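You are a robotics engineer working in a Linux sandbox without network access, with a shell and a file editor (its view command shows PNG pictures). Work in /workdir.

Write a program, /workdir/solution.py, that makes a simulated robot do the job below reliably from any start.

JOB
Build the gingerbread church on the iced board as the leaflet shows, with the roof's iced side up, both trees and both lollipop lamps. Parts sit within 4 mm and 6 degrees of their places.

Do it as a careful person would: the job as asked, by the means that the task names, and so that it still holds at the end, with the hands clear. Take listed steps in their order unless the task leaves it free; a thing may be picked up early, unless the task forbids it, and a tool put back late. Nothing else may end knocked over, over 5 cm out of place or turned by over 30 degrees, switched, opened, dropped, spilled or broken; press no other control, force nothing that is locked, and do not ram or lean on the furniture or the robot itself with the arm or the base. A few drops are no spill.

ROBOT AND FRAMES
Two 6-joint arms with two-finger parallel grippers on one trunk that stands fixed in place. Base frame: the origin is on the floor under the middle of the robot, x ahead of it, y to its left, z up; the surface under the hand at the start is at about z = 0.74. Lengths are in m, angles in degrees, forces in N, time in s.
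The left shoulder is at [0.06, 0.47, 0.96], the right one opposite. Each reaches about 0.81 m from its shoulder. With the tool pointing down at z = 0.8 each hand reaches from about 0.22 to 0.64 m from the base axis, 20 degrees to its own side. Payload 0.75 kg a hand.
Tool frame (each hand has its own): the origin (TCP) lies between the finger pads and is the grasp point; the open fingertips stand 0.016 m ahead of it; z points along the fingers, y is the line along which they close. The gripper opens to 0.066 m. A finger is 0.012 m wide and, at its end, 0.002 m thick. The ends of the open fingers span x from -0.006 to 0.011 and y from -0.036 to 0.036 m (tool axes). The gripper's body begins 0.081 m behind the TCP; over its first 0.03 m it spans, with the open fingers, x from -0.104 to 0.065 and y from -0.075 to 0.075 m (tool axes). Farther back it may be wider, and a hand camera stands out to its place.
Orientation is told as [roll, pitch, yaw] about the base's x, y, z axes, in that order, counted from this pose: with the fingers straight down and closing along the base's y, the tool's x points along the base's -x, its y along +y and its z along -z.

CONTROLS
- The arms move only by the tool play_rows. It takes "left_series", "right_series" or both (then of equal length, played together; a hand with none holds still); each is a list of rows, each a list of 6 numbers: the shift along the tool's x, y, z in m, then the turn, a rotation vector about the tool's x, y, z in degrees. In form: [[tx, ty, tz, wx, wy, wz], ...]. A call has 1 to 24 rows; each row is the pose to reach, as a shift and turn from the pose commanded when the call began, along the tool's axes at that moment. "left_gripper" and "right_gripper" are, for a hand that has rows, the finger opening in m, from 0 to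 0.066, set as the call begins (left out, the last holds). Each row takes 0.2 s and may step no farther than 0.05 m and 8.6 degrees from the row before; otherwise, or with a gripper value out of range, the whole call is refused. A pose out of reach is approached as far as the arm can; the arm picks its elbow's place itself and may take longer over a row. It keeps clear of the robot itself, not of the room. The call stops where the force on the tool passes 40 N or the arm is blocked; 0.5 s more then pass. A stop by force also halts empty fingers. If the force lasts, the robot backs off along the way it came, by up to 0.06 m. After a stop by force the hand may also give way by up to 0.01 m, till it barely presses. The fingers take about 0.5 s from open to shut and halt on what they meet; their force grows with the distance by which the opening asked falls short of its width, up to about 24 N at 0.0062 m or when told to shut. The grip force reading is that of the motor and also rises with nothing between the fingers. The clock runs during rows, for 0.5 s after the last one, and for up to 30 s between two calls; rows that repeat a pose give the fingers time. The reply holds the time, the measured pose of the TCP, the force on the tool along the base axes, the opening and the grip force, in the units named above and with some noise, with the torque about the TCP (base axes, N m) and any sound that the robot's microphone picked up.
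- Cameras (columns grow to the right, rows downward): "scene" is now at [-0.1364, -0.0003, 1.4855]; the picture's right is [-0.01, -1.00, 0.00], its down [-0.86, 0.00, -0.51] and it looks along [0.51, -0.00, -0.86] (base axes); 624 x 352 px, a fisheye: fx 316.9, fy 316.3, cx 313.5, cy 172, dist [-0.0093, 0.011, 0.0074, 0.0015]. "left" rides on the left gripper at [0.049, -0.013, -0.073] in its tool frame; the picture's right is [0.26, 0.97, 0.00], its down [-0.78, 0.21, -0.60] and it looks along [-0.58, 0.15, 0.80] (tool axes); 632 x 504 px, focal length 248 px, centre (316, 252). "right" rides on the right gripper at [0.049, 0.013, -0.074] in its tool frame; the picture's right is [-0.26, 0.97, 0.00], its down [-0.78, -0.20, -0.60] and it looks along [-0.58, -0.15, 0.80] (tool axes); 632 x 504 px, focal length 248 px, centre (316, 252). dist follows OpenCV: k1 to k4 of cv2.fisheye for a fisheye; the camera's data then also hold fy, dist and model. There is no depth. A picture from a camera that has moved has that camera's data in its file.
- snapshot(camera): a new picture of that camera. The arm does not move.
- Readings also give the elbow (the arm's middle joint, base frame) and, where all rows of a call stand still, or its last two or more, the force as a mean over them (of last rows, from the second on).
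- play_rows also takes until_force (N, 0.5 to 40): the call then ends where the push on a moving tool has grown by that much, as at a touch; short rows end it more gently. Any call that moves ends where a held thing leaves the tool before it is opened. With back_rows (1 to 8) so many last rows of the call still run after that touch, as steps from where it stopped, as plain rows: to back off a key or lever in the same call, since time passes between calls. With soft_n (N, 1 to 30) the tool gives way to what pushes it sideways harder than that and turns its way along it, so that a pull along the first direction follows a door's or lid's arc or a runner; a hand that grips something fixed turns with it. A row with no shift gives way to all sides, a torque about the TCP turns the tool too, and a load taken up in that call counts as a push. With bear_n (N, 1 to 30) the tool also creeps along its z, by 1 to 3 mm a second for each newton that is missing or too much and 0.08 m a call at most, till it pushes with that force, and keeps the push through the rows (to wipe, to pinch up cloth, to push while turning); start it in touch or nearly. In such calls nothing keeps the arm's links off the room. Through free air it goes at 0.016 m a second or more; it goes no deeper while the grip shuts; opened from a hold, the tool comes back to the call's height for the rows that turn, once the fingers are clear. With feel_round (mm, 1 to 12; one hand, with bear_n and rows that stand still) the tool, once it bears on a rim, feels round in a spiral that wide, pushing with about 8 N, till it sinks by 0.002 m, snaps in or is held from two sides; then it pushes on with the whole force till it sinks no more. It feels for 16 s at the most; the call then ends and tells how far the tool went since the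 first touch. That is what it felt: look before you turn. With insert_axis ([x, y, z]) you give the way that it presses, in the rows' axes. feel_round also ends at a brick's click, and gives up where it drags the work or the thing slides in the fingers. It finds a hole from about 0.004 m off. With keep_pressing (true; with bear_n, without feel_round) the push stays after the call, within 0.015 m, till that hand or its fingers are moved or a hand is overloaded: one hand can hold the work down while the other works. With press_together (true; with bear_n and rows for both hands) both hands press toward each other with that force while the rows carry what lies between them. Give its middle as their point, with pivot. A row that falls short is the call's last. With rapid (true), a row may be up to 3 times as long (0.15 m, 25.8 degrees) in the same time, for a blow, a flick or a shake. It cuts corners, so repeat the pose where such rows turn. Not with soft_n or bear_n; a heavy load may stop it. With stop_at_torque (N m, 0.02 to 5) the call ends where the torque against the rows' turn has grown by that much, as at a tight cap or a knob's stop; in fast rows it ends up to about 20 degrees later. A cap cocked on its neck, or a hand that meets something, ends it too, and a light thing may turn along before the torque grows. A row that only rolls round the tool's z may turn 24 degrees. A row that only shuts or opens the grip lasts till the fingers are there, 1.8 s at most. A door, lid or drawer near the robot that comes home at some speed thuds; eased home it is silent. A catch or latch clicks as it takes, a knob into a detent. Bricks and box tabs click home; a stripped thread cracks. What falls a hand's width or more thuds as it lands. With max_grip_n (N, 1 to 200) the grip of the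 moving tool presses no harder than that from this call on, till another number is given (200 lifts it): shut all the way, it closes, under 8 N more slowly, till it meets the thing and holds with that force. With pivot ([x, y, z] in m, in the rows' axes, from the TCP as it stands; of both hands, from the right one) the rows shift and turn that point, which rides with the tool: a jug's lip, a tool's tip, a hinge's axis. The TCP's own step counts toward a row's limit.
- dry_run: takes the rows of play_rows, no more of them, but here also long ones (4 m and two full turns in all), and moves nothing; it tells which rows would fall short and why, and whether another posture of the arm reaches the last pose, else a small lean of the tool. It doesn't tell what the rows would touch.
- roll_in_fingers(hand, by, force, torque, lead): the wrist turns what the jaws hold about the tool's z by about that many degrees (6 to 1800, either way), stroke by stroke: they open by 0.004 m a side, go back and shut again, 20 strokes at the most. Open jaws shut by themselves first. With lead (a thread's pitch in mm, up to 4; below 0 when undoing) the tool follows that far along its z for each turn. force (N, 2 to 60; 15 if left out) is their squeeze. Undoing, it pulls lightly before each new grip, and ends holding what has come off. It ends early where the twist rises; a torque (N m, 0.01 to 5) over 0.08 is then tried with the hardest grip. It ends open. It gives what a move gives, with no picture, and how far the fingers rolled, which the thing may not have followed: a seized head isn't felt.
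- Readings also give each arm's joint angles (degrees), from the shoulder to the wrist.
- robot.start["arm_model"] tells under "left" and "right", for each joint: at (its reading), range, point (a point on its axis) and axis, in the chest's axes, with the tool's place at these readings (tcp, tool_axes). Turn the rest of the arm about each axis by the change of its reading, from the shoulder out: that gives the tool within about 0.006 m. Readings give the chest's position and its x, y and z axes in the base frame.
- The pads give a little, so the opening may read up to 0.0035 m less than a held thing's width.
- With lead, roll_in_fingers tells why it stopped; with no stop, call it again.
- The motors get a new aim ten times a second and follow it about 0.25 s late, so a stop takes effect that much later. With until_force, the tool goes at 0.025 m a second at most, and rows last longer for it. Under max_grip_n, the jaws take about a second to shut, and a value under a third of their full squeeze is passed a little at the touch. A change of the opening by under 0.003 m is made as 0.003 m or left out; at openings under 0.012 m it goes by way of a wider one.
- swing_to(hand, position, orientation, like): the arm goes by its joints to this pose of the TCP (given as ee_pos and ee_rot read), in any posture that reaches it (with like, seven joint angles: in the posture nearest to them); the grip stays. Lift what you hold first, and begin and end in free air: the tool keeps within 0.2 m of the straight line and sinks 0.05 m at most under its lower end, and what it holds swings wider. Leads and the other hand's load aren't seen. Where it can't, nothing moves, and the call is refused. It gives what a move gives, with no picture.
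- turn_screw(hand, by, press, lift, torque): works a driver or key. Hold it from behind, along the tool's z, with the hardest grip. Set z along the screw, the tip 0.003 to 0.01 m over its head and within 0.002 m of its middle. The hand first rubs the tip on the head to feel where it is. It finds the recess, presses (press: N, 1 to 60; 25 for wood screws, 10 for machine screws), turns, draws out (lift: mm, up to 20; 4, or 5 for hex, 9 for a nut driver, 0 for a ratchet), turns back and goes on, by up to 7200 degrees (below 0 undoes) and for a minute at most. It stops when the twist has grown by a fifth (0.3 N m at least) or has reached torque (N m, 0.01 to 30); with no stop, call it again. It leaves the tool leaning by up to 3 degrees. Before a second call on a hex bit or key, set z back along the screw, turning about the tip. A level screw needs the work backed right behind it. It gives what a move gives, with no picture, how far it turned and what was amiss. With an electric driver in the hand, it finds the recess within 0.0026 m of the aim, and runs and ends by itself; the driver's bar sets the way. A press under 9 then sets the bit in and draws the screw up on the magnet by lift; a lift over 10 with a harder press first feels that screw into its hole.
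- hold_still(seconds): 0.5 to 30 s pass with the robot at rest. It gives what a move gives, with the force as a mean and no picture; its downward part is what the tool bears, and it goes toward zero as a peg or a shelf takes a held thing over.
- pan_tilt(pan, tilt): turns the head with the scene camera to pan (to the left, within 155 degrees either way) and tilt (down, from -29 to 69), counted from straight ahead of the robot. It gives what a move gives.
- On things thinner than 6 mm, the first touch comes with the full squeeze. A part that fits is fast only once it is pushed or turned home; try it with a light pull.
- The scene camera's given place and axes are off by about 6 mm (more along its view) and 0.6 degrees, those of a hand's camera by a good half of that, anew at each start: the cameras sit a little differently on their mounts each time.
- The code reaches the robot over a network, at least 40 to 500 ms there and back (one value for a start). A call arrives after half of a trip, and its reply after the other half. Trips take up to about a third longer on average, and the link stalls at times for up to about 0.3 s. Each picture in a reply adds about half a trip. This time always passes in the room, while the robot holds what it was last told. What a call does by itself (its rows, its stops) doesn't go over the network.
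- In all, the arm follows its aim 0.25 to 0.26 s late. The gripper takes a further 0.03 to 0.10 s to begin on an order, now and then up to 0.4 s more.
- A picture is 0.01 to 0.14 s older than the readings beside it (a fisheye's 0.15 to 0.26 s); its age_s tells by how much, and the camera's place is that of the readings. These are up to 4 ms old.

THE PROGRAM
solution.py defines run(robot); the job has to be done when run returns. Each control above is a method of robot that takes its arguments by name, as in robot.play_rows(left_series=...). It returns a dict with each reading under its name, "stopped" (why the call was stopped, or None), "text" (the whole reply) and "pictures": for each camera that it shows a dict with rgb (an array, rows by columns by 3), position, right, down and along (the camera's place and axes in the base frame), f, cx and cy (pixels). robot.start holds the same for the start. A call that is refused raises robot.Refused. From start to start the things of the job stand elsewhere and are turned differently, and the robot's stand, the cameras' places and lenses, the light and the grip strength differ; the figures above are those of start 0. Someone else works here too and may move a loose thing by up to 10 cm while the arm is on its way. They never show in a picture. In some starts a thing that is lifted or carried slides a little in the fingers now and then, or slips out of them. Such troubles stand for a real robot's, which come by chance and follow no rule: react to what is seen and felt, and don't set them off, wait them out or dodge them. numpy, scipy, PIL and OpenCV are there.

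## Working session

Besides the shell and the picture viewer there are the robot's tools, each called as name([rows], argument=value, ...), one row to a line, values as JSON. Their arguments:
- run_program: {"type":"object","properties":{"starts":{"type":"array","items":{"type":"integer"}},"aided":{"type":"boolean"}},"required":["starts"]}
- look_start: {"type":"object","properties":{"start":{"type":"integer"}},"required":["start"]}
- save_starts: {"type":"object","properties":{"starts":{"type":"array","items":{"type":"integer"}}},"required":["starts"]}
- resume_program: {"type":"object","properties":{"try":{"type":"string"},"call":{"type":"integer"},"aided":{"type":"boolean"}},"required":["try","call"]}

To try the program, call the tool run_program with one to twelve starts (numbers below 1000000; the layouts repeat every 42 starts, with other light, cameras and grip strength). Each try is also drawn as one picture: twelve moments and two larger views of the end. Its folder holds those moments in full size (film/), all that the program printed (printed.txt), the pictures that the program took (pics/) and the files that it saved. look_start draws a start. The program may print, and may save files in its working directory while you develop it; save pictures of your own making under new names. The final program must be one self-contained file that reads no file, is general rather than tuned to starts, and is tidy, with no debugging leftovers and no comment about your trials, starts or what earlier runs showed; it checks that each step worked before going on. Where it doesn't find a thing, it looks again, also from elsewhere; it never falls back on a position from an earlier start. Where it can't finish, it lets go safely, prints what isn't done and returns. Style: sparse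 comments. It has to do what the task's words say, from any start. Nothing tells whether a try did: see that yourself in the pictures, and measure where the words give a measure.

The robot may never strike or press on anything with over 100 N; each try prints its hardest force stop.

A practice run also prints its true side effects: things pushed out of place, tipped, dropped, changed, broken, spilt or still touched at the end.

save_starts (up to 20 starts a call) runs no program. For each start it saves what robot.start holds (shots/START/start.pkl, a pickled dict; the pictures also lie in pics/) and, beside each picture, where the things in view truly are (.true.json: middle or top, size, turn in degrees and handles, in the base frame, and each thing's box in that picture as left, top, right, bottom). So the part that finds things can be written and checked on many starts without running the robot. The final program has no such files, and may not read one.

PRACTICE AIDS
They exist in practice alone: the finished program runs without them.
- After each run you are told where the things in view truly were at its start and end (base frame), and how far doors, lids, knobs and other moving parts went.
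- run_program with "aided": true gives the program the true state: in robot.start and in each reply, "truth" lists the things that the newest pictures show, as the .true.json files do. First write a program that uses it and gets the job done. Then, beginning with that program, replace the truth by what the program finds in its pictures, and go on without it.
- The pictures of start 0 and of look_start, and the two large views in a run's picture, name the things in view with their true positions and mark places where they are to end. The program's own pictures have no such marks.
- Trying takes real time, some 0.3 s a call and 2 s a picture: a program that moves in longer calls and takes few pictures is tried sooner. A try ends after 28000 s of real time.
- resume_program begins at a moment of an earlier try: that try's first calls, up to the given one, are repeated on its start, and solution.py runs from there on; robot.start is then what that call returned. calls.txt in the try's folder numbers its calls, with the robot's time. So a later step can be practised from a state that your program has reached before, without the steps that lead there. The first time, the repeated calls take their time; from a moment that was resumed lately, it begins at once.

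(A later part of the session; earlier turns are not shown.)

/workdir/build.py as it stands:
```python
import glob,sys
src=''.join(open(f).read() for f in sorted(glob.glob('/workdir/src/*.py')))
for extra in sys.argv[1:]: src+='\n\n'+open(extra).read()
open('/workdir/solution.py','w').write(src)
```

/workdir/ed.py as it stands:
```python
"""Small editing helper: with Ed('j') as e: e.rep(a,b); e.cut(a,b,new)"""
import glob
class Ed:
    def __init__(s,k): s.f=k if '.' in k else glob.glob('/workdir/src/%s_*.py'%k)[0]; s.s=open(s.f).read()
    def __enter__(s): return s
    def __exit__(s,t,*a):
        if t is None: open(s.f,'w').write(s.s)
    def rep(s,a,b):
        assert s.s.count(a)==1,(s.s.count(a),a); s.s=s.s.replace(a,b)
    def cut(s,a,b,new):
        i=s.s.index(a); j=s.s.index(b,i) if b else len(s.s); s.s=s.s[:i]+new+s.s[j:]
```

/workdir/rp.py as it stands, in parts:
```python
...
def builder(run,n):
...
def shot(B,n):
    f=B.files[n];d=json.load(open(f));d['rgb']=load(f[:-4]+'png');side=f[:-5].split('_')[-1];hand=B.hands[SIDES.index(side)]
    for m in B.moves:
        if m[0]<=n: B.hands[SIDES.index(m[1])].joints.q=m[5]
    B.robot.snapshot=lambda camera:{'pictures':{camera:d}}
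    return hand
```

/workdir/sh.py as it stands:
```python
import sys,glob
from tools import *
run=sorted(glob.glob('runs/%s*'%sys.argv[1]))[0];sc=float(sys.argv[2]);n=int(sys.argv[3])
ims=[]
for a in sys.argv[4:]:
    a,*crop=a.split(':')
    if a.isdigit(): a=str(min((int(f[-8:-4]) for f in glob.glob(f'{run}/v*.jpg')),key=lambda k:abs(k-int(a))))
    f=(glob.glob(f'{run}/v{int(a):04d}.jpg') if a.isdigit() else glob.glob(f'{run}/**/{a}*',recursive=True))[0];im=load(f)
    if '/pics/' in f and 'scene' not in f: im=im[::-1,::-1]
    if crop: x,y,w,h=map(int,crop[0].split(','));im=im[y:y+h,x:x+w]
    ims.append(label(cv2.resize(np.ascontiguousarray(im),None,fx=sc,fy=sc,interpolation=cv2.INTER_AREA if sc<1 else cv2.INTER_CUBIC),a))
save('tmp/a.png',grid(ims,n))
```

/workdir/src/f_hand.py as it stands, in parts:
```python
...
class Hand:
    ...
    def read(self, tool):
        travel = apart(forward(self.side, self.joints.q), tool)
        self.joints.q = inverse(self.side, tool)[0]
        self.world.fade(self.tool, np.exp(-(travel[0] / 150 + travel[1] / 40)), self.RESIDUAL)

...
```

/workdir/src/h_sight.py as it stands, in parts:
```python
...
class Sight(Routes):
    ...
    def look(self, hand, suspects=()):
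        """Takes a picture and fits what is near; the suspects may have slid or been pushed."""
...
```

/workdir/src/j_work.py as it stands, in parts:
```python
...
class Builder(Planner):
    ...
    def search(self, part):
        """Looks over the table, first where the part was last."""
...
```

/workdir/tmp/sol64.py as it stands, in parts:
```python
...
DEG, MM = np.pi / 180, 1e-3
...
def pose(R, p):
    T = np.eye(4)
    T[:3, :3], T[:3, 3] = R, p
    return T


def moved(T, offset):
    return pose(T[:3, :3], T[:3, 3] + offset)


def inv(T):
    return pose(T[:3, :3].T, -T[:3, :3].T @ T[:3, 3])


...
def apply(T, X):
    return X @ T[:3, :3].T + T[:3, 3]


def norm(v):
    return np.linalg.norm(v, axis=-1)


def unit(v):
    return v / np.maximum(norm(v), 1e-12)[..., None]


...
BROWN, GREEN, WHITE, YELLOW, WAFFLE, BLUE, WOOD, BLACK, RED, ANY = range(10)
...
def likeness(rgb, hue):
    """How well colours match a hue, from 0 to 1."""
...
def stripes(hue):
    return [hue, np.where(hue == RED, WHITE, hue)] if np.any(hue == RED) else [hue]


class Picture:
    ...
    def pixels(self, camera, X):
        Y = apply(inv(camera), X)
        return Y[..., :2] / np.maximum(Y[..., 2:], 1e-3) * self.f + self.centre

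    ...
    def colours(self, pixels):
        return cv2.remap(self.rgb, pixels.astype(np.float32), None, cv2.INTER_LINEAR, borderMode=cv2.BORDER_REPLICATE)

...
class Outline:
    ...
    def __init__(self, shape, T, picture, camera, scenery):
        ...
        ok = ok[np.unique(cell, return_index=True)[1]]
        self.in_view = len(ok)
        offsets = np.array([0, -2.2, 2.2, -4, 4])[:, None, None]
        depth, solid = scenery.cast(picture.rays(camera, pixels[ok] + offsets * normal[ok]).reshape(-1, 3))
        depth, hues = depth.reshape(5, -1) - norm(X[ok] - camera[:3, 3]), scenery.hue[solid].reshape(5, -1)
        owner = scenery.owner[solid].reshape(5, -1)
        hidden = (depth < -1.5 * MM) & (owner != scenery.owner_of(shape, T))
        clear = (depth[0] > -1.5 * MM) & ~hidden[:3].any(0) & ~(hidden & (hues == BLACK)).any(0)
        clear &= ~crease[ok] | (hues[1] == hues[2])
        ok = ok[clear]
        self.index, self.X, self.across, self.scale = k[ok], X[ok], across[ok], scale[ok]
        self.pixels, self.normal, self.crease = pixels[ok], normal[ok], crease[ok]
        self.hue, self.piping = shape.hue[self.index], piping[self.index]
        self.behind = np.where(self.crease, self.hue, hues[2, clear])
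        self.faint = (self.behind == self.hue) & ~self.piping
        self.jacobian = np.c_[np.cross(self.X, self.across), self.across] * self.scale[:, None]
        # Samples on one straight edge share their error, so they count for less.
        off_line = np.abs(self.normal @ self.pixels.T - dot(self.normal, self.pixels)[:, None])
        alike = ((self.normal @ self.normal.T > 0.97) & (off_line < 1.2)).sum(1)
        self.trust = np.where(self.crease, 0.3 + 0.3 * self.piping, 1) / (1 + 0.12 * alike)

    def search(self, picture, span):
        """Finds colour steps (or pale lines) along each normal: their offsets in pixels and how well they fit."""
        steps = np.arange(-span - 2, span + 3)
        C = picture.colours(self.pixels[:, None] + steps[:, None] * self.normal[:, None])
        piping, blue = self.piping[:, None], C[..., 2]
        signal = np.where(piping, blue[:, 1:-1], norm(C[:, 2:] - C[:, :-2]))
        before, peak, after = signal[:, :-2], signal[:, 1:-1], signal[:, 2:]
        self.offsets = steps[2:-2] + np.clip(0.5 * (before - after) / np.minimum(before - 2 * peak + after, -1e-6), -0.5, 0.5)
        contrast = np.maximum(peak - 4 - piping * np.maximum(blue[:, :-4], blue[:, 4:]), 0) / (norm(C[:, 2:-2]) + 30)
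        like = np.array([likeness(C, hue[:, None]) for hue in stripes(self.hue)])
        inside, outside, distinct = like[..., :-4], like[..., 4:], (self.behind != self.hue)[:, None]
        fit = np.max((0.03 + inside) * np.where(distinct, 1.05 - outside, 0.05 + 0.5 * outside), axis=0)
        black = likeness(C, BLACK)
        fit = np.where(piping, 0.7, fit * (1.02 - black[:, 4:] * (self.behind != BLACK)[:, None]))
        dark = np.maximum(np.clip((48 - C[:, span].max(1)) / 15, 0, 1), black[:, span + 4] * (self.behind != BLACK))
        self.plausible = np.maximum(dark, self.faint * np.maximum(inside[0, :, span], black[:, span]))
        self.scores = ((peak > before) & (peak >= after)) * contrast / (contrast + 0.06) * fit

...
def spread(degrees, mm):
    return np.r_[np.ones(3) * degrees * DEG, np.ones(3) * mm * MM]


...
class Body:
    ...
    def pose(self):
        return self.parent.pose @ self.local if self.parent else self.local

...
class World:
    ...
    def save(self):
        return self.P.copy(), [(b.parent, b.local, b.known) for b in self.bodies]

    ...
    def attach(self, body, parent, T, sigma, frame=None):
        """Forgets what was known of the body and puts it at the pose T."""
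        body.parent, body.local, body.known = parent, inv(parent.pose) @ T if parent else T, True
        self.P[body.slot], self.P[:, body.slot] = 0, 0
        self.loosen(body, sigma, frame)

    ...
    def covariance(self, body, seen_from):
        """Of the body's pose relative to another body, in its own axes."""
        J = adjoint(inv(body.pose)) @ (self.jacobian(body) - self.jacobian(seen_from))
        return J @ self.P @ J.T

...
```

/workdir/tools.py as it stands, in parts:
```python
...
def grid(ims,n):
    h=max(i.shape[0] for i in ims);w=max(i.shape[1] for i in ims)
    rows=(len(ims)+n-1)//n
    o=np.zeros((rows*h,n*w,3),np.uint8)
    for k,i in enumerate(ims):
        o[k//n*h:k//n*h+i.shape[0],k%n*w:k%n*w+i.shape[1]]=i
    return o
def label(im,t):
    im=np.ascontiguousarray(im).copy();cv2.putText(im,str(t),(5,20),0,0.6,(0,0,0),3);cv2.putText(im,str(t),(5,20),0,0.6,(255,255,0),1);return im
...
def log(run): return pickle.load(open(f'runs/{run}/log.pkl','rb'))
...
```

```bash
cd /workdir && sed -n 1,58p src/c_edges.py; awk '$1>=560 && $1<=600' runs/066_start193/log.txt | cut -c1-4,16-150 | grep -v "grip\|uncert" | head -50
```

```text
# ---------------------------------------------------------------- edges in a picture

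# Per hue: log(red/green) and log(blue/green), their spreads, and the correlation between them.
CHROMA = np.array([[0.53, -0.42, 0.10, 0.17, -0.6], [-0.40, -0.62, 0.18, 0.17, 0.0], [0.055, -0.095, 0.04, 0.055, -0.7],
                   [0.31, -1.65, 0.08, 0.45, -0.3], [0.42, -0.80, 0.055, 0.13, -0.6], [-0.06, 0.03, 0.03, 0.04, -0.6],
                   [0.21, -0.36, 0.045, 0.09, -0.8], [0.12, -0.16, 0.15, 0.15, 0.0], [1.00, -0.12, 0.30, 0.15, 0.0],
                   [0.00, 0.00, 9.00, 9.00, 0.0]], np.float32)
WOOD_RGB = np.array([172.0, 142, 102.5])


def likeness(rgb, hue):
    """How well colours match a hue, from 0 to 1."""
    L = np.log(rgb + 6)
    c = CHROMA[hue]
    u, v = (L[..., 0] - L[..., 1] - c[..., 0]) / c[..., 2], (L[..., 2] - L[..., 1] - c[..., 1]) / c[..., 3]
    miss = (u * u - 2 * c[..., 4] * u * v + v * v) / (1 - c[..., 4] ** 2)
    top = np.maximum(np.maximum(rgb[..., 0], rgb[..., 1]), rgb[..., 2])
    return np.where(hue == BLACK, np.clip((95 - top) / 35, 0, 1), np.clip((top - 18) / 25, 0, 1)) / (1 + (miss / 5) ** 2)


def stripes(hue):
    return [hue, np.where(hue == RED, WHITE, hue)] if np.any(hue == RED) else [hue]


class Picture:
    """A colour-balanced pinhole picture; a fisheye's is straightened."""

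    def __init__(self, data, gains):
        rgb = data['rgb'].astype(np.float32) * gains.astype(np.float32)
        self.f, self.centre = data['f'], np.array([data['cx'], data['cy']]) - 0.5
        if data.get('model') == 'fisheye':
            lens = np.array([[self.f, 0, self.centre[0]], [0, data['fy'], self.centre[1]], [0, 0, 1]])
            self.f, self.centre = 380.0, np.array([480.0, 240.0])
            flat = np.array([[self.f, 0, self.centre[0]], [0, self.f, self.centre[1]], [0, 0, 1]])
            maps = cv2.fisheye.initUndistortRectifyMap(lens, np.array(data['dist']), np.eye(3), flat, (960, 480), cv2.CV_32F)
            rgb = cv2.remap(rgb, *maps, cv2.INTER_LINEAR)
        self.rgb = cv2.GaussianBlur(rgb, (0, 0), 0.7)
        self.size = np.array(self.rgb.shape[1::-1])
        self.maps = {}

    def balance(self, camera):
        """The gains that give the table top its usual colour."""
        top = np.stack(np.meshgrid(np.arange(0.3, 0.65, 0.006), np.arange(-0.45, 0.55, 0.006), [TABLE]), -1)
        pixels = self.pixels(camera, top.reshape(-1, 3))
        L = np.log(self.colours(pixels[:, None])[self.shows(pixels), 0] + 6)
        L, wood = L[L.max(1) > 4.4], np.log(WOOD_RGB + 6)
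        found = wood
        for radius in (0.2, 0.12, 0.08, 0.06):
            off = L - found
            near = np.hypot(1.5 * (off[:, 0] - off[:, 1]), off[:, 2] - off[:, 1]) < radius
            if near.sum() < 200:
                return np.ones(3)
            found = np.median(L[near] - L[near, 1:2], axis=0) + np.median(L[near, 1])
        return WOOD_RGB / (np.exp(found) - 6)

    def pixels(self, camera, X):
 562 line l off [ -1.8  -0.4  -0.1 mm   0.0   0.2  -0.3 deg] f [ 3.4 -1.8 -3. ]  
 563 look r bo0:50/181 nawa4:65/55 ga5:74/49 ga6:71/72 ropa7:82/131 ropa8:77/415 caca9:59/78 lotowa10:61/148 lotowa11:69/121 uptowa12:76/39
 564 look l bo0:48/91 ga5:77/23 ropa8:40/25 lotowa11:78/77 uptowa12:58/69 uptowa13:57/55 ca19:61/155 
 564 placed 10 cap [  1.0   0.0   0.4 mm   0.0  -0.4  -0.9 deg] true-est -
 568 checkpoint 568
 568 ===== 11 candy cane
 568 plan l [-7.  0.  8.] dir [ 0.87 -0.   -0.5 ] release [ -4.0   0.0   0.0 mm 180.0  -0.3  -0.0 deg] cost 5.0 (41.4s)
 570 look l bo0:74/27 letr1:67/477 caca9:72/152 lo22:64/56 
 572 line l off [  0.7  -0.1   0.9 mm  -0.0   0.0   0.3 deg] f [ 1.3 -0.5  2.1]  
 573 line l off [  0.5  -0.1   0.5 mm   0.1   0.0  -0.0 deg] f [ 0.7 -0.1  1.5]  
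 574 take candy cane [  0.7  -0.0   1.9 mm  -0.0   0.1   0.0 deg] (8.7s)
 575 line l off [  0.2  -1.0  -0.8 mm  -0.1   0.1  -0.1 deg] f [-0.8  0.2 -3.3]  
 575 plan l [-6.  0.  6.] dir [ 0.87 -0.   -0.5 ] release [ -4.0   0.0  -0.0 mm 180.0  -0.0   0.0 deg] cost 4.4 
 578 look l bo0:70/82 ritr2:74/49 ga6:80/31 ropa7:68/196 ropa8:64/127 caca9:72/93 uptowa13:53/39 lotrha14:74/22 ca19:63/81 (5.0s)
 581 look r bo0:66/59 ritr2:76/58 nawa4:62/19 ga5:55/37 ropa7:69/309 ropa8:76/138 caca9:61/80 lotowa10:57/92 lotowa11:74/87 uptowa12:56/41 
 581 measure_held candy cane in hand [ -5.1   0.1   4.3 mm   0.2 119.3   0.1 deg] true-est - (14.6s)
 582 line l off [ -0.3   1.0   0.1 mm   0.2   0.3  -0.1 deg] f [-0.3  1.7  1.6] part [ -0.6  -0.6   6.9 mm  -0.3   0.2  -0.0 deg]
 583 look r bo0:64/59 ritr2:76/59 nawa4:66/19 ga5:60/29 ga6:37/11 ropa7:69/296 ropa8:58/60 caca9:68/76 lotowa10:53/91 lotowa11:74/83 uptowa
 584 line l off [ -0.1   1.2  -0.6 mm   0.1  -0.3   0.2 deg] f [-0.1 -0.1  1.7] part [ -0.4  -0.1   6.2 mm   0.3   0.2   0.3 deg]
 585 line l off [ -0.0   0.6   1.1 mm   0.0  -0.2   0.0 deg] f [ 0.3 -1.3  2.9] part [  0.5  -0.0   7.9 mm   0.2   0.1   0.1 deg]
 586 sink part [  1.7   1.0   2.6 mm   0.2  -0.2   0.2 deg] step 7.4 f [ 1.  -0.7  3.8] 
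 587 sink part [  2.2   1.2   2.2 mm   0.4  -0.4   0.2 deg] step 1.3 f [ 2.5 -1.6  4.1] 
 587 peck candy cane 4 CAUGHT (10.2s)
 588 look r bo0:63/61 ritr2:77/59 nawa4:63/21 ga5:68/28 ga6:38/10 ropa7:69/255 ropa8:48/14 caca9:66/77 lotowa10:56/90 lotowa11:75/89 uptowa
 589 look l bo0:68/77 ritr2:79/49 ga6:81/33 ropa7:68/162 ropa8:62/164 caca9:62/93 uptowa13:55/44 ca19:68/67 
 591 look r ritr2:67/25 nawa3:47/51 ga6:56/74 ropa7:73/212 caca9:55/91 sp20:70/92 
 594 look r bo0:61/255 ga5:82/19 ga6:69/17 ropa7:44/63 ropa8:66/298 caca9:64/62 lotrha14:72/67 lotrha15:74/66 sp20:77/72 
 594 measure_held candy cane in hand [ -5.0  -0.0   6.0 mm   0.2 119.8  -0.4 deg] true-est - (24.0s)
 598 line l off [ -0.1  -0.2   0.6 mm   0.0  -0.0   0.0 deg] f [ 5.9 -6.6 -0.5]  
 599 look r bo0:60/261 ga5:79/19 ga6:70/17 ropa7:45/102 ropa8:67/324 caca9:60/105 lotowa10:76/27 uptowa13:50/26 lotrha14:75/64 lotrha15:75/
 600 look l bo0:62/93 ga6:80/27 ropa7:63/199 ropa8:64/225 caca9:60/154 lotowa10:78/25 uptowa13:55/40 lotrha14:72/17 ca19:65/144 lo21:74/29 
 600 placed 11 candy cane [ -0.7  -0.1  -1.2 mm  -0.2   0.2   0.0 deg] true-est -
```

```bash
cd /workdir && python3 sh.py 066_start193 0.6 2 594 599 600 $(grep "caca9" runs/066_start193/log.txt | tail -1 | cut -c1-4)
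```

```text
(no output)
```

View /workdir/tmp/a.png

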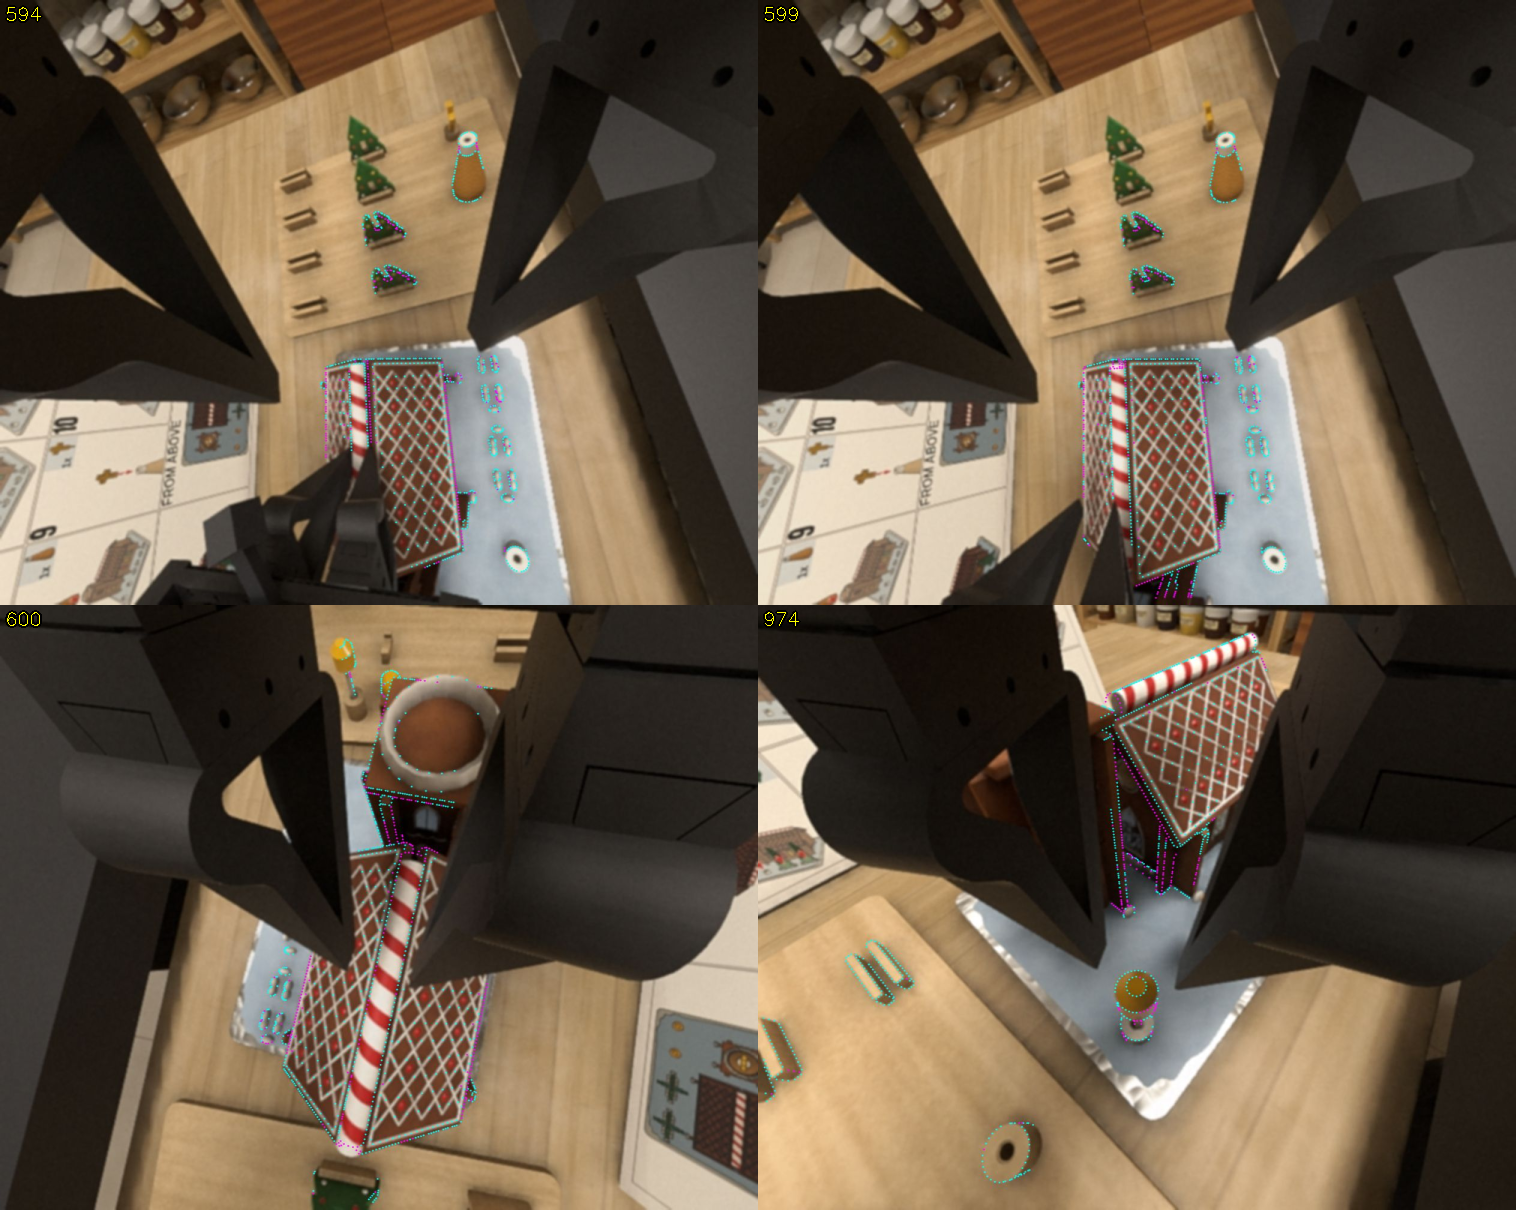

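```bash
cd /workdir && sed -n 1,236p src/e_world.py; cat rp.py
```

```text
# ---------------------------------------------------------------- the estimate of where everything is

def spread(degrees, mm):
    return np.r_[np.ones(3) * degrees * DEG, np.ones(3) * mm * MM]


def level(degrees, mm, tilt=0.05, height=0.1):
    """The spread of a thing that rests on a level top."""
    return spread((tilt, tilt, degrees), (mm, mm, height))


def sight_error(body, eye):
    """The covariance that one picture leaves at best: little across the line of sight, more along it."""
    ray, radius, A = body.middle - eye[:3, 3], body.shape.radius, adjoint(moved(EYE, body.middle))
    depth, along = 0.2 * MM * min(norm(ray) / radius, 6), np.outer(unit(ray), unit(ray))
    tilt = depth / max(radius, 50 * MM)
    return A @ (block_diag(tilt ** 2 * (np.eye(3) - along), depth ** 2 * along) + np.diag(spread(0.08, 0.12) ** 2)) @ A.T


class Body:
    """Something with a pose relative to its parent, and six places in the world's covariance."""

    def __init__(self, world, kind, parent, local, sigma, shape=None):
        self.kind, self.parent, self.local, self.shape = kind, parent, local, shape or SHAPES.get(kind)
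        self.slot = slice(6 * len(world.bodies), 6 * len(world.bodies) + 6)
        self.known, self.fit, self.seen, self.strikes = True, 0.0, 0, 0
        world.bodies.append(self)
        world.P = np.pad(world.P, (0, 6))
        world.loosen(self, sigma)

    @property
    def pose(self):
        return self.parent.pose @ self.local if self.parent else self.local

    @property
    def middle(self):
        return apply(self.pose, self.shape.middle)

    def twists(self):
        return adjoint(self.pose)

    def nudged(self, local, step):
        return local @ expm(step)


class Joints(Body):
    """The tool pose as read, corrected by an offset per joint (kept in `local`)."""

    def __init__(self, world, side):
        super().__init__(world, 'joints', None, np.zeros(6), np.repeat([0.9, 3.5], 3) * DEG)
        self.side, self.q = side, np.zeros(6)

    @property
    def pose(self):
        return forward(self.side, self.q + self.local)

    def twists(self):
        return joint_twists(self.side, self.q + self.local)

    def nudged(self, local, step):
        return local + step


class World:
    """A Kalman filter over all poses, updated by fitting the shapes' edges to pictures."""

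    FAIR, GOOD = 0.35, 0.5

    def __init__(self):
        self.bodies, self.hands, self.P = [], [], np.zeros((0, 0))

    def loosen(self, body, sigma, frame=None):
        """Adds a spread, given in the body's own axes or in those of the pose `frame`."""
        A = np.diag(sigma) if frame is None else adjoint(inv(body.pose) @ frame) * sigma
        self.P[body.slot, body.slot] += A @ A.T

    def save(self):
        return self.P.copy(), [(b.parent, b.local, b.known) for b in self.bodies]

    def load(self, saved):
        self.P = saved[0].copy()
        for b, state in zip(self.bodies, saved[1]):
            b.parent, b.local, b.known = state

    def attach(self, body, parent, T, sigma, frame=None):
        """Forgets what was known of the body and puts it at the pose T."""
        body.parent, body.local, body.known = parent, inv(parent.pose) @ T if parent else T, True
        self.P[body.slot], self.P[:, body.slot] = 0, 0
        self.loosen(body, sigma, frame)

    def detach(self, body):
        """Lets the body stand by itself, keeping what ties its error to that of the others."""
        F = np.eye(len(self.P))
        F[body.slot] = adjoint(inv(body.pose)) @ self.jacobian(body)
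        body.parent, body.local, self.P = None, body.pose, F @ self.P @ F.T

    def fade(self, body, keep, sigma):
        body.local = expm(keep * logm(body.local))
        self.P[body.slot] *= keep
        self.P[:, body.slot] *= keep
        self.loosen(body, sigma * np.sqrt(1 - keep ** 2))

    def jacobian(self, body):
        J = np.zeros((6, len(self.P)))
        while body:
            J[:, body.slot], body = body.twists(), body.parent
        return J

    def covariance(self, body, seen_from):
        """Of the body's pose relative to another body, in its own axes."""
        J = adjoint(inv(body.pose)) @ (self.jacobian(body) - self.jacobian(seen_from))
        return J @ self.P @ J.T

    def placed(self, without=()):
        return [(b.shape, b.pose) for b in self.bodies if b.shape and b.known and b not in without]

    def scenery(self, eye):
        robot = [(s, T) for hand in self.hands for s, T in hand.placed() if s is not PALM_SHAPE or apart(T, eye)[0] > 120]
        return Scenery(self.placed() + robot, eye[:3, 3])

    def outlines(self, picture, camera, bodies, span):
        eye = camera.pose
        scenery = self.scenery(eye)
        found = {b: Outline(b.shape, b.pose, picture, eye, scenery) for b in bodies}
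        found = {b: o for b, o in found.items() if len(o.hue) >= 10}
        for o in found.values() if span else ():
            o.search(picture, span)
        return found

    def doubt(self, body, camera, outline):
        """How far, in pixels, the outline may lie from where it is expected."""
        J = outline.jacobian @ (self.jacobian(body) - self.jacobian(camera))
        return np.percentile(np.sqrt(np.abs(dot(J @ self.P, J))), 90)

    def absorb(self, picture, camera, bodies):
        """Updates by the sure bodies first, then by the others, leaving out those that don't fit."""
        for b in self.bodies:
            b.fit, b.seen = 0.0, 0
        waiting = [b for b in bodies if b.known]
        while found := self.outlines(picture, camera, waiting, 0):
            sure, saved = [b for b, o in found.items() if self.doubt(b, camera, o) < 3.5], self.save()
            group, least = (sure, self.FAIR) if sure else (list(found), self.GOOD - 0.05)
            guess = None if sure else self.coarse_step(picture, camera, group)
            while group:
                self.update(picture, camera, group, guess=guess)
                if all(b.fit > least for b in group):
                    break
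                self.load(saved)
                group = [b for b in group if b.fit > least]
            waiting = [b for b in found if b not in (sure or group or found)]

    def agreement(self):
        """How well the last picture fitted as a whole."""
        return sum(b.fit * b.seen for b in self.bodies) / (sum(b.seen for b in self.bodies) + 10)

    def overlap(self, body, T, others):
        """How deep, in mm, the body at the pose T would be in the others."""
        pairs = [pair for b in others for pair in ((b, body, inv(b.pose) @ T), (body, b, inv(T) @ b.pose))]
        return -min((a.shape.clearance(b.shape.skin, at, 1) for a, b, at in pairs), default=0)

    def refit(self, picture, camera, body, sigma, frame):
        """Looks farther afield for a body that doesn't fit; keeps the result only if it is possible and clearly better."""
        saved, before = self.save(), (body.fit, body.seen)
        others = [b for b in self.bodies if body.parent and body.parent in (b, b.parent) and b is not body and b.shape and b.known]
        limit = 1.6 + max(self.overlap(body, body.pose, others) - 1, 0)
        for scale in (0.4, 1, 2)[:1 + body.seen // 40]:  # A few edges would fit anywhere.
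            self.loosen(body, scale * sigma, frame)
            self.update(picture, camera, [body], guess=self.coarse_step(picture, camera, [body]))
            better = body.fit > max(self.GOOD, before[0] + 0.12) and body.seen > 0.5 * before[1]
            if better and self.overlap(body, body.pose, others) < limit:
                return
            self.load(saved)
        body.fit, body.seen = before

    def update(self, picture, camera, bodies, spans=(7, 3), guess=None):
        """Fits the bodies' edges; `guess` is a first step for the whole state. Returns the outlines used."""
        before = [b.local for b in self.bodies]
        step, P, found = np.zeros(len(self.P)) if guess is None else guess, self.P, {}
        for span in spans:
            self.restore(before, step)
            found = self.outlines(picture, camera, bodies, span)
            if not found:
                break
            G = np.concatenate([self.jacobian(b) - self.jacobian(camera) for b in found])
            prior, start = G @ self.P @ G.T, (G @ step).reshape(-1, 6)
            blocks = [slice(6 * k, 6 * k + 6) for k in range(len(found))]
            widths = []
            for (b, o), k in zip(found.items(), blocks):
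                prior[k, k] += sight_error(b, camera.pose)
                widths.append(np.clip(1.5 * np.sqrt(dot(o.jacobian @ prior[k, k], o.jacobian)), 0.9, span / 2))
            twist = start
            for relax in (1, 1, 0.7, 0.5, 0.35, 0.2, 0) if span > 3 else (1, 0.5, 0, 0):
                H, g = np.zeros_like(prior), np.zeros(len(prior))
                for (b, o), k, width, t, t0 in zip(found.items(), blocks, widths, twist, start):
                    sigma = 0.9 + relax * (width - 0.9)
                    target, o.weight = o.match(o.jacobian @ (t - t0), sigma)
                    weighted = o.jacobian.T * (o.weight * o.trust / sigma ** 2)
                    H[k, k], g[k] = weighted @ o.jacobian, weighted @ (target + o.jacobian @ t0)
                gain = np.linalg.solve(np.eye(len(g)) + H @ prior, np.c_[g, H])
                twist = (prior @ gain[:, 0]).reshape(-1, 6)
            PG = self.P @ G.T
            step, P = PG @ gain[:, 0], self.P - PG @ gain[:, 1:] @ PG.T
        self.restore(before, step)
        self.P = (P + P.T) / 2
        for b in bodies:
            b.fit, b.seen = (found[b].quality(), len(found[b].hue)) if b in found else (0.0, 0)
        return found

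    def restore(self, locals_, step):
        for b, local in zip(self.bodies, locals_):
            b.local = b.nudged(local, step[b.slot])

    def coarse_step(self, picture, camera, bodies):
        """Draws states from the spread and homes in on those in which the outlines have their hues inside only."""
        found, rng = self.outlines(picture, camera, bodies, 0), np.random.default_rng(0)
        samples = [(b, o, k) for b, o in found.items() for k in np.nonzero(o.behind != o.hue)[0]]
        if len(samples) < 10:
            return None
        samples = [samples[k] for k in rng.choice(len(samples), 260, p=share([len(o.hue) ** -0.5 for _, o, _ in samples]))]
        X, normal, hue = (np.array([getattr(o, name)[k] for _, o, k in samples]) for name in ('X', 'normal', 'hue'))
        values, vectors = np.linalg.eigh(self.P)
        root = vectors * np.sqrt(np.maximum(values, 0))
        twists = {b: ((self.jacobian(b) - self.jacobian(camera)) @ root).T for b in found}
        moves = np.concatenate([np.cross(twists[b][:, :3], o.X[k]) + twists[b][:, 3:] for b, o, k in samples], axis=1)
        modes = np.linalg.eigh(moves @ moves.T)[1][:, -min(6 * len(found), 9):].T
        moves, best = (modes @ moves).astype(np.float32), np.zeros((1, len(modes)))
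        wide = int(np.clip(max(self.doubt(b, camera, o) for b, o in found.items()) / 5, 2.5, 6))
        for scale, blur, count in ((1.2, wide + 0.5, 700 * wide), (0.4, wide + 0.5, 400 * wide), (0.25, 2.5, 800),
                                   (0.15, 1.5, 600), (0.08, 1.5, 400), (0.05, 1, 300)):
            z = np.r_[best, best[rng.integers(len(best), size=count)] + scale * rng.standard_normal((count, len(modes)))]
            pixels, out = picture.pixels(camera.pose, X + (z @ moves).reshape(len(z), -1, 3)), (1 + 0.6 * blur) * normal
            score = picture.hue_at(pixels - out, hue, blur) - picture.hue_at(pixels + out, hue, blur)
            best = z[np.argsort(0.002 * dot(z, z) - score.mean(1))[:12]]
        return root @ (best[0] @ modes)
"""Offline access to a run's pictures with the world of a checkpoint."""
from dev import *
import json
class Still:
    class Refused(Exception): pass
def builder(run,n):
    st=pickle.load(open(f'runs/{run}/state{n:04d}.pkl','rb'));R=Still()
    R.start={**st['start'],'pictures':{c:{**p,'rgb':np.zeros(p['rgb'],np.uint8)} for c,p in st['start']['pictures'].items()}}
    B=Builder(R);W=B.world;W.P=st['P'].copy()
    for b,(parent,local,known) in zip(W.bodies,st['bodies']): b.parent,b.local,b.known=None if parent is None else W.bodies[parent],local,known
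    for g,k in zip(B.goals,st['parts']): g.part=None if k is None else W.bodies[k]
    for h,(values,held,q) in zip(B.hands,st['hands']):
        vars(h).update({k:v for k,v in values.items() if np.shape(v)==np.shape(getattr(h,k))});h.held,h.joints.q=None if held is None else W.bodies[held],q
    vars(B).update(st['own']);B.run=run
    calls=[l.split() for l in open(f'runs/{run}/calls.txt')];ids=[int(c[0]) for c in calls if 'snapshot' in c[-1]]
    B.files=dict(zip(ids,[f for f in sorted(glob.glob(f'runs/{run}/pics/*.json'),key=lambda f:int(os.path.basename(f).split('_')[0])) if '/000_' not in f and 'true' not in f]))
    B.moves=pickle.load(open(f'runs/{run}/moves.pkl','rb'))
    return B
def shot(B,n):
    f=B.files[n];d=json.load(open(f));d['rgb']=load(f[:-4]+'png');side=f[:-5].split('_')[-1];hand=B.hands[SIDES.index(side)]
    for m in B.moves:
        if m[0]<=n: B.hands[SIDES.index(m[1])].joints.q=m[5]
    B.robot.snapshot=lambda camera:{'pictures':{camera:d}}
    return hand
```

```bash
cd /workdir && cat dev.py | head -30; cat > tmp/cane.py <<'E'
import sys,re,subprocess
from rp import *
te=subprocess.run('python3 te.py 064 066',shell=True,capture_output=True,text=True).stdout.split('\n')
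runs=[(a.split()[0],float(re.search(r'stick \[array\(\[ *(-?[\d.]+)',b).group(1))) for a,b in zip(te[::2],te[1::2]) if 'stick [array' in b]
sig=float(sys.argv[1]); tot=[]
for run,true in runs:
    L=open(f'runs/{run}/log.txt').read().split('\n')
    i=max(k for k,l in enumerate(L) if ' placed 11 ' in l)
    looks=[int(l[:4]) for l in L[i-2:i] if ' look ' in l]
    cp=int(next(l for l in L[i:] if 'checkpoint' in l)[:4])
    out=[]
    for d in (-4,-2,0,2,4):
        B=builder(run,cp);g=B.goals[11];p=g.part
        T=moved(p.local,[(g.at[0,3]+(true+d)*MM)-p.local[0,3],0,0])
        B.world.attach(p,B.board,B.board.pose@T,spread(0.5,(0.6,0.6,sig)))
        for n in looks:
            h=shot(B,n)
            for hh in B.hands: hh.opening=21 if hh.opening<60 else hh.opening
            B.look(h,[p])
        s=np.sqrt(B.world.covariance(p,B.board)[5,5])/MM
        out.append(((p.local[0,3]-g.at[0,3])/MM-true,s))
    tot+=[o[0] for o in out]
    print(run,true,' '.join('%5.1f(%.1f)'%o for o in out),flush=True)
print('rms',np.sqrt(np.mean(np.square(tot))),'>2:',np.mean(np.abs(tot)>2))
E
python3 build.py; time PYTHONPATH=.:$PYTHONPATH python3 tmp/cane.py 2.5
```

```text
import sys,pickle,time,glob,os
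os.environ['OMP_NUM_THREADS']='1'
for f in sorted(glob.glob('/workdir/src/*.py')): exec(compile(open(f).read(),f,'exec'))
from tools import snaps,save,grid,label,log,start,truth,load
np.set_printoptions(suppress=True,linewidth=200,precision=2)
def draw(pic,found,scale=1,flip=True):
    im=cv2.resize(np.clip(pic.rgb,0,255).astype(np.uint8),None,fx=scale,fy=scale,interpolation=cv2.INTER_CUBIC)
    for o in found.values():
        for p,ww in zip(o.pixels,getattr(o,'weight',np.ones(len(o.pixels)))): cv2.circle(im,tuple((((p+.5)*scale-.5)*16).round().astype(int)),int(6*scale),(0,255,255) if ww>.4 else (255,0,255),-1,cv2.LINE_AA,4)
    return np.ascontiguousarray(im[::-1,::-1]) if flip else im
def true_layout(s):
    t=truth(s);g=lambda n:[x for x in t if x['name']==n]
    nv=sorted(g('nave wall'),key=lambda x:x['centre'][1])[0];tw=sorted(g('tower wall'),key=lambda x:-x['centre'][1]);b=g('iced cake board')[0]
    d=np.array(tw[0]['centre'])-tw[3]['centre'];yaw=np.arctan2(-d[0],d[1])/DEG
    P=lambda c,y:shift(c[0]*1e3,c[1]*1e3,748)@turn('z',y)
    return {'left tray':P(nv['centre'],nv['yaw']),'right tray':P(tw[0]['centre'],yaw),'board':shift(z=2)@P(b['centre'],b['yaw'])}
064_start142 0.5   0.2(0.3)   0.9(0.3)   0.9(0.3)   1.0(0.3)   1.0(0.3)
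064_start143 1.6  -0.7(0.3)  -0.7(0.3)   2.6(0.3)   2.6(0.3)   4.1(0.3)
064_start149 3.2  -2.8(0.3)  -2.8(0.3)  -1.3(0.2)  -0.4(0.3)   2.6(0.3)
064_start156 -0.9  -0.5(0.3)  -0.5(0.3)  -0.5(0.3)  -0.5(0.3)   0.6(0.3)
064_start167 -1.1   0.2(0.3)   0.2(0.3)   0.3(0.3)   0.4(0.3)   0.3(0.3)
064_start52 2.1  -1.4(0.3)  -1.3(0.3)  -1.3(0.3)  -1.3(0.3)  -1.3(0.3)
064_start85 2.1  -1.3(0.3)  -0.8(0.3)  -0.7(0.3)  -0.7(0.3)  -0.6(0.3)
064_start90 0.4  -7.0(0.3)  -0.2(0.2)  -0.1(0.3)  -0.1(0.3)  -0.1(0.3)
064_start92 2.2  -2.1(0.3)  -2.1(0.3)  -2.1(0.3)   0.6(0.3)   3.8(0.4)
066_start172 -0.5  -6.6(0.4)   0.2(0.3)   0.1(0.3)   0.2(0.3)   0.3(0.3)
066_start183 -1.1  -0.4(0.3)  -0.3(0.3)  -0.1(0.3)   0.0(0.3)   0.1(0.3)
066_start190 1.0  -4.5(0.4)  -0.0(0.4)   3.0(0.5)   3.3(0.5)   3.8(0.5)
066_start192 0.3  -0.1(0.3)  -0.1(0.2)  -0.1(0.3)   0.0(0.3)   0.0(0.3)
066_start193 3.7  -1.2(0.3)  -1.2(0.3)  -1.1(0.3)  -1.1(0.3)   2.0(0.4)
066_start197 3.8  -1.5(0.3)  -0.3(0.3)  -0.2(0.3)   1.9(0.3)   1.9(0.3)
rms 1.896190527248068 >2: 0.22666666666666666
real	2m19.255s
user	2m17.902s
sys	0m1.332s
```

```bash
cd /workdir && cp -r src bak/src_066 && cat > tmp/e1.py <<'E'
from ed import Ed
with Ed('c') as e:
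    e.rep("""        like = np.array([likeness(C, hue[:, None]) for hue in stripes(self.hue)])
""","""        like = np.array([likeness(C, hue[:, None]) for hue in stripes(self.hue)])
        like = np.where(self.sharp[:, None], like.max(0), like)  # A stripe's border is not the cane's end.
""")
    e.rep("clear &= ~crease[ok] | (hues[1] == hues[2])","clear &= ~crease[ok] | (hues[1] == hues[2]) & (hues[1] != RED)")
    e.rep("self.hue, self.piping = shape.hue[self.index], piping[self.index]","self.hue, self.piping, self.sharp = shape.hue[self.index], piping[self.index], sharp[ok, 0]")
E
PYTHONPATH=.:$PYTHONPATH python3 tmp/e1.py && time PYTHONPATH=.:$PYTHONPATH python3 tmp/cane.py 2.5
```

```text
064_start142 0.5   0.2(0.3)   0.9(0.3)   1.0(0.3)   1.0(0.3)   1.0(0.3)
064_start143 1.6  -2.4(0.3)  -0.7(0.3)   4.0(0.3)   4.2(0.3)   4.2(0.4)
064_start149 3.2  -2.6(0.3)  -2.6(0.3)  -1.4(0.2)  -0.7(0.3)   2.8(0.3)
064_start156 -0.9  -4.8(0.4)  -0.5(0.3)  -0.5(0.3)  -0.5(0.3)   2.2(0.3)
064_start167 -1.1   0.2(0.3)   0.2(0.3)   0.3(0.3)   0.4(0.3)   0.3(0.3)
064_start52 2.1  -1.4(0.3)  -1.3(0.3)  -1.3(0.3)  -1.3(0.3)  -1.2(0.3)
064_start85 2.1  -1.5(0.3)  -1.5(0.3)  -1.5(0.3)   0.6(0.3)  -0.7(0.3)
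064_start90 0.4  -0.2(0.3)  -0.2(0.3)  -0.1(0.3)  -0.1(0.3)  -0.1(0.3)
064_start92 2.2  -2.1(0.3)  -2.0(0.3)  -2.0(0.3)   3.2(0.3)   4.6(0.4)
066_start172 -0.5  -0.4(0.3)   0.1(0.3)   0.1(0.3)   0.2(0.3)   0.2(0.3)
066_start183 -1.1  -0.4(0.3)  -0.4(0.3)  -0.1(0.3)   0.2(0.3)   0.0(0.3)
066_start190 1.0  -4.3(0.4)  -0.0(0.4)   0.0(0.4)   2.6(0.5)   4.5(0.5)
066_start192 0.3  -0.1(0.3)  -0.0(0.3)  -0.0(0.3)   0.0(0.3)   0.0(0.3)
066_start193 3.7  -1.2(0.3)  -1.2(0.3)  -1.1(0.3)  -1.1(0.3)   5.1(0.4)
066_start197 3.8  -1.6(0.3)  -0.5(0.3)   0.9(0.4)   1.9(0.3)   1.9(0.3)
rms 1.8726392450078182 >2: 0.24
real	1m54.954s
user	1m53.818s
sys	0m1.230s
```

```bash
cd /workdir && cat > tmp/cane2.py <<'E'
import sys,re,subprocess
from rp import *
te=subprocess.run('python3 te.py 064 066',shell=True,capture_output=True,text=True).stdout.split('\n')
runs=[(a.split()[0],float(re.search(r'stick \[array\(\[ *(-?[\d.]+)',b).group(1))) for a,b in zip(te[::2],te[1::2]) if 'stick [array' in b]
ims=[];data=[]
for run,true in runs:
    L=open(f'runs/{run}/log.txt').read().split('\n')
    i=max(k for k,l in enumerate(L) if ' placed 11 ' in l)
    looks=[int(l[:4]) for l in L[i-2:i] if ' look ' in l]
    cp=int(next(l for l in L[i:] if 'checkpoint' in l)[:4])
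    B=builder(run,cp);g=B.goals[11];p=g.part
    T=moved(p.local,[(g.at[0,3]+(true)*MM)-p.local[0,3],0,0])
    B.world.attach(p,B.board,B.board.pose@T,spread(0.5,(0.6,0.6,0.01)))
    for n in looks:
        h=shot(B,n)
        for hh in B.hands: hh.opening=21 if hh.opening<60 else hh.opening
        pic=B.look(h,[p]);eye=h.camera.pose
        e=apply(inv(p.pose),eye[:3,3]);r=unit(e*[1,1,0]);t=np.cross([0,0,1],r)
        s,w=np.meshgrid(np.arange(-85,85.1,.25),np.arange(-9,9.1,.25))
        X=(s[...,None]*[0,0,1]+w[...,None]*t+np.sqrt(np.maximum(5.9**2-w**2,0))[...,None]*r)*MM
        im=pic.colours(pic.pixels(eye,apply(p.pose,X.reshape(-1,3))).reshape(*s.shape,2))
        im=np.clip(im,0,255).astype(np.uint8);im[::4,80]=im[::4,600]=(0,255,255)
        ims.append(label(im,'%s %d e=%d,%d'%(run[-3:],n,e[2]/MM,norm(e[:2])/MM)))
save('tmp/a.png',grid(ims,2))
E
PYTHONPATH=.:$PYTHONPATH python3 tmp/cane2.py
```

```text
(no output)
```

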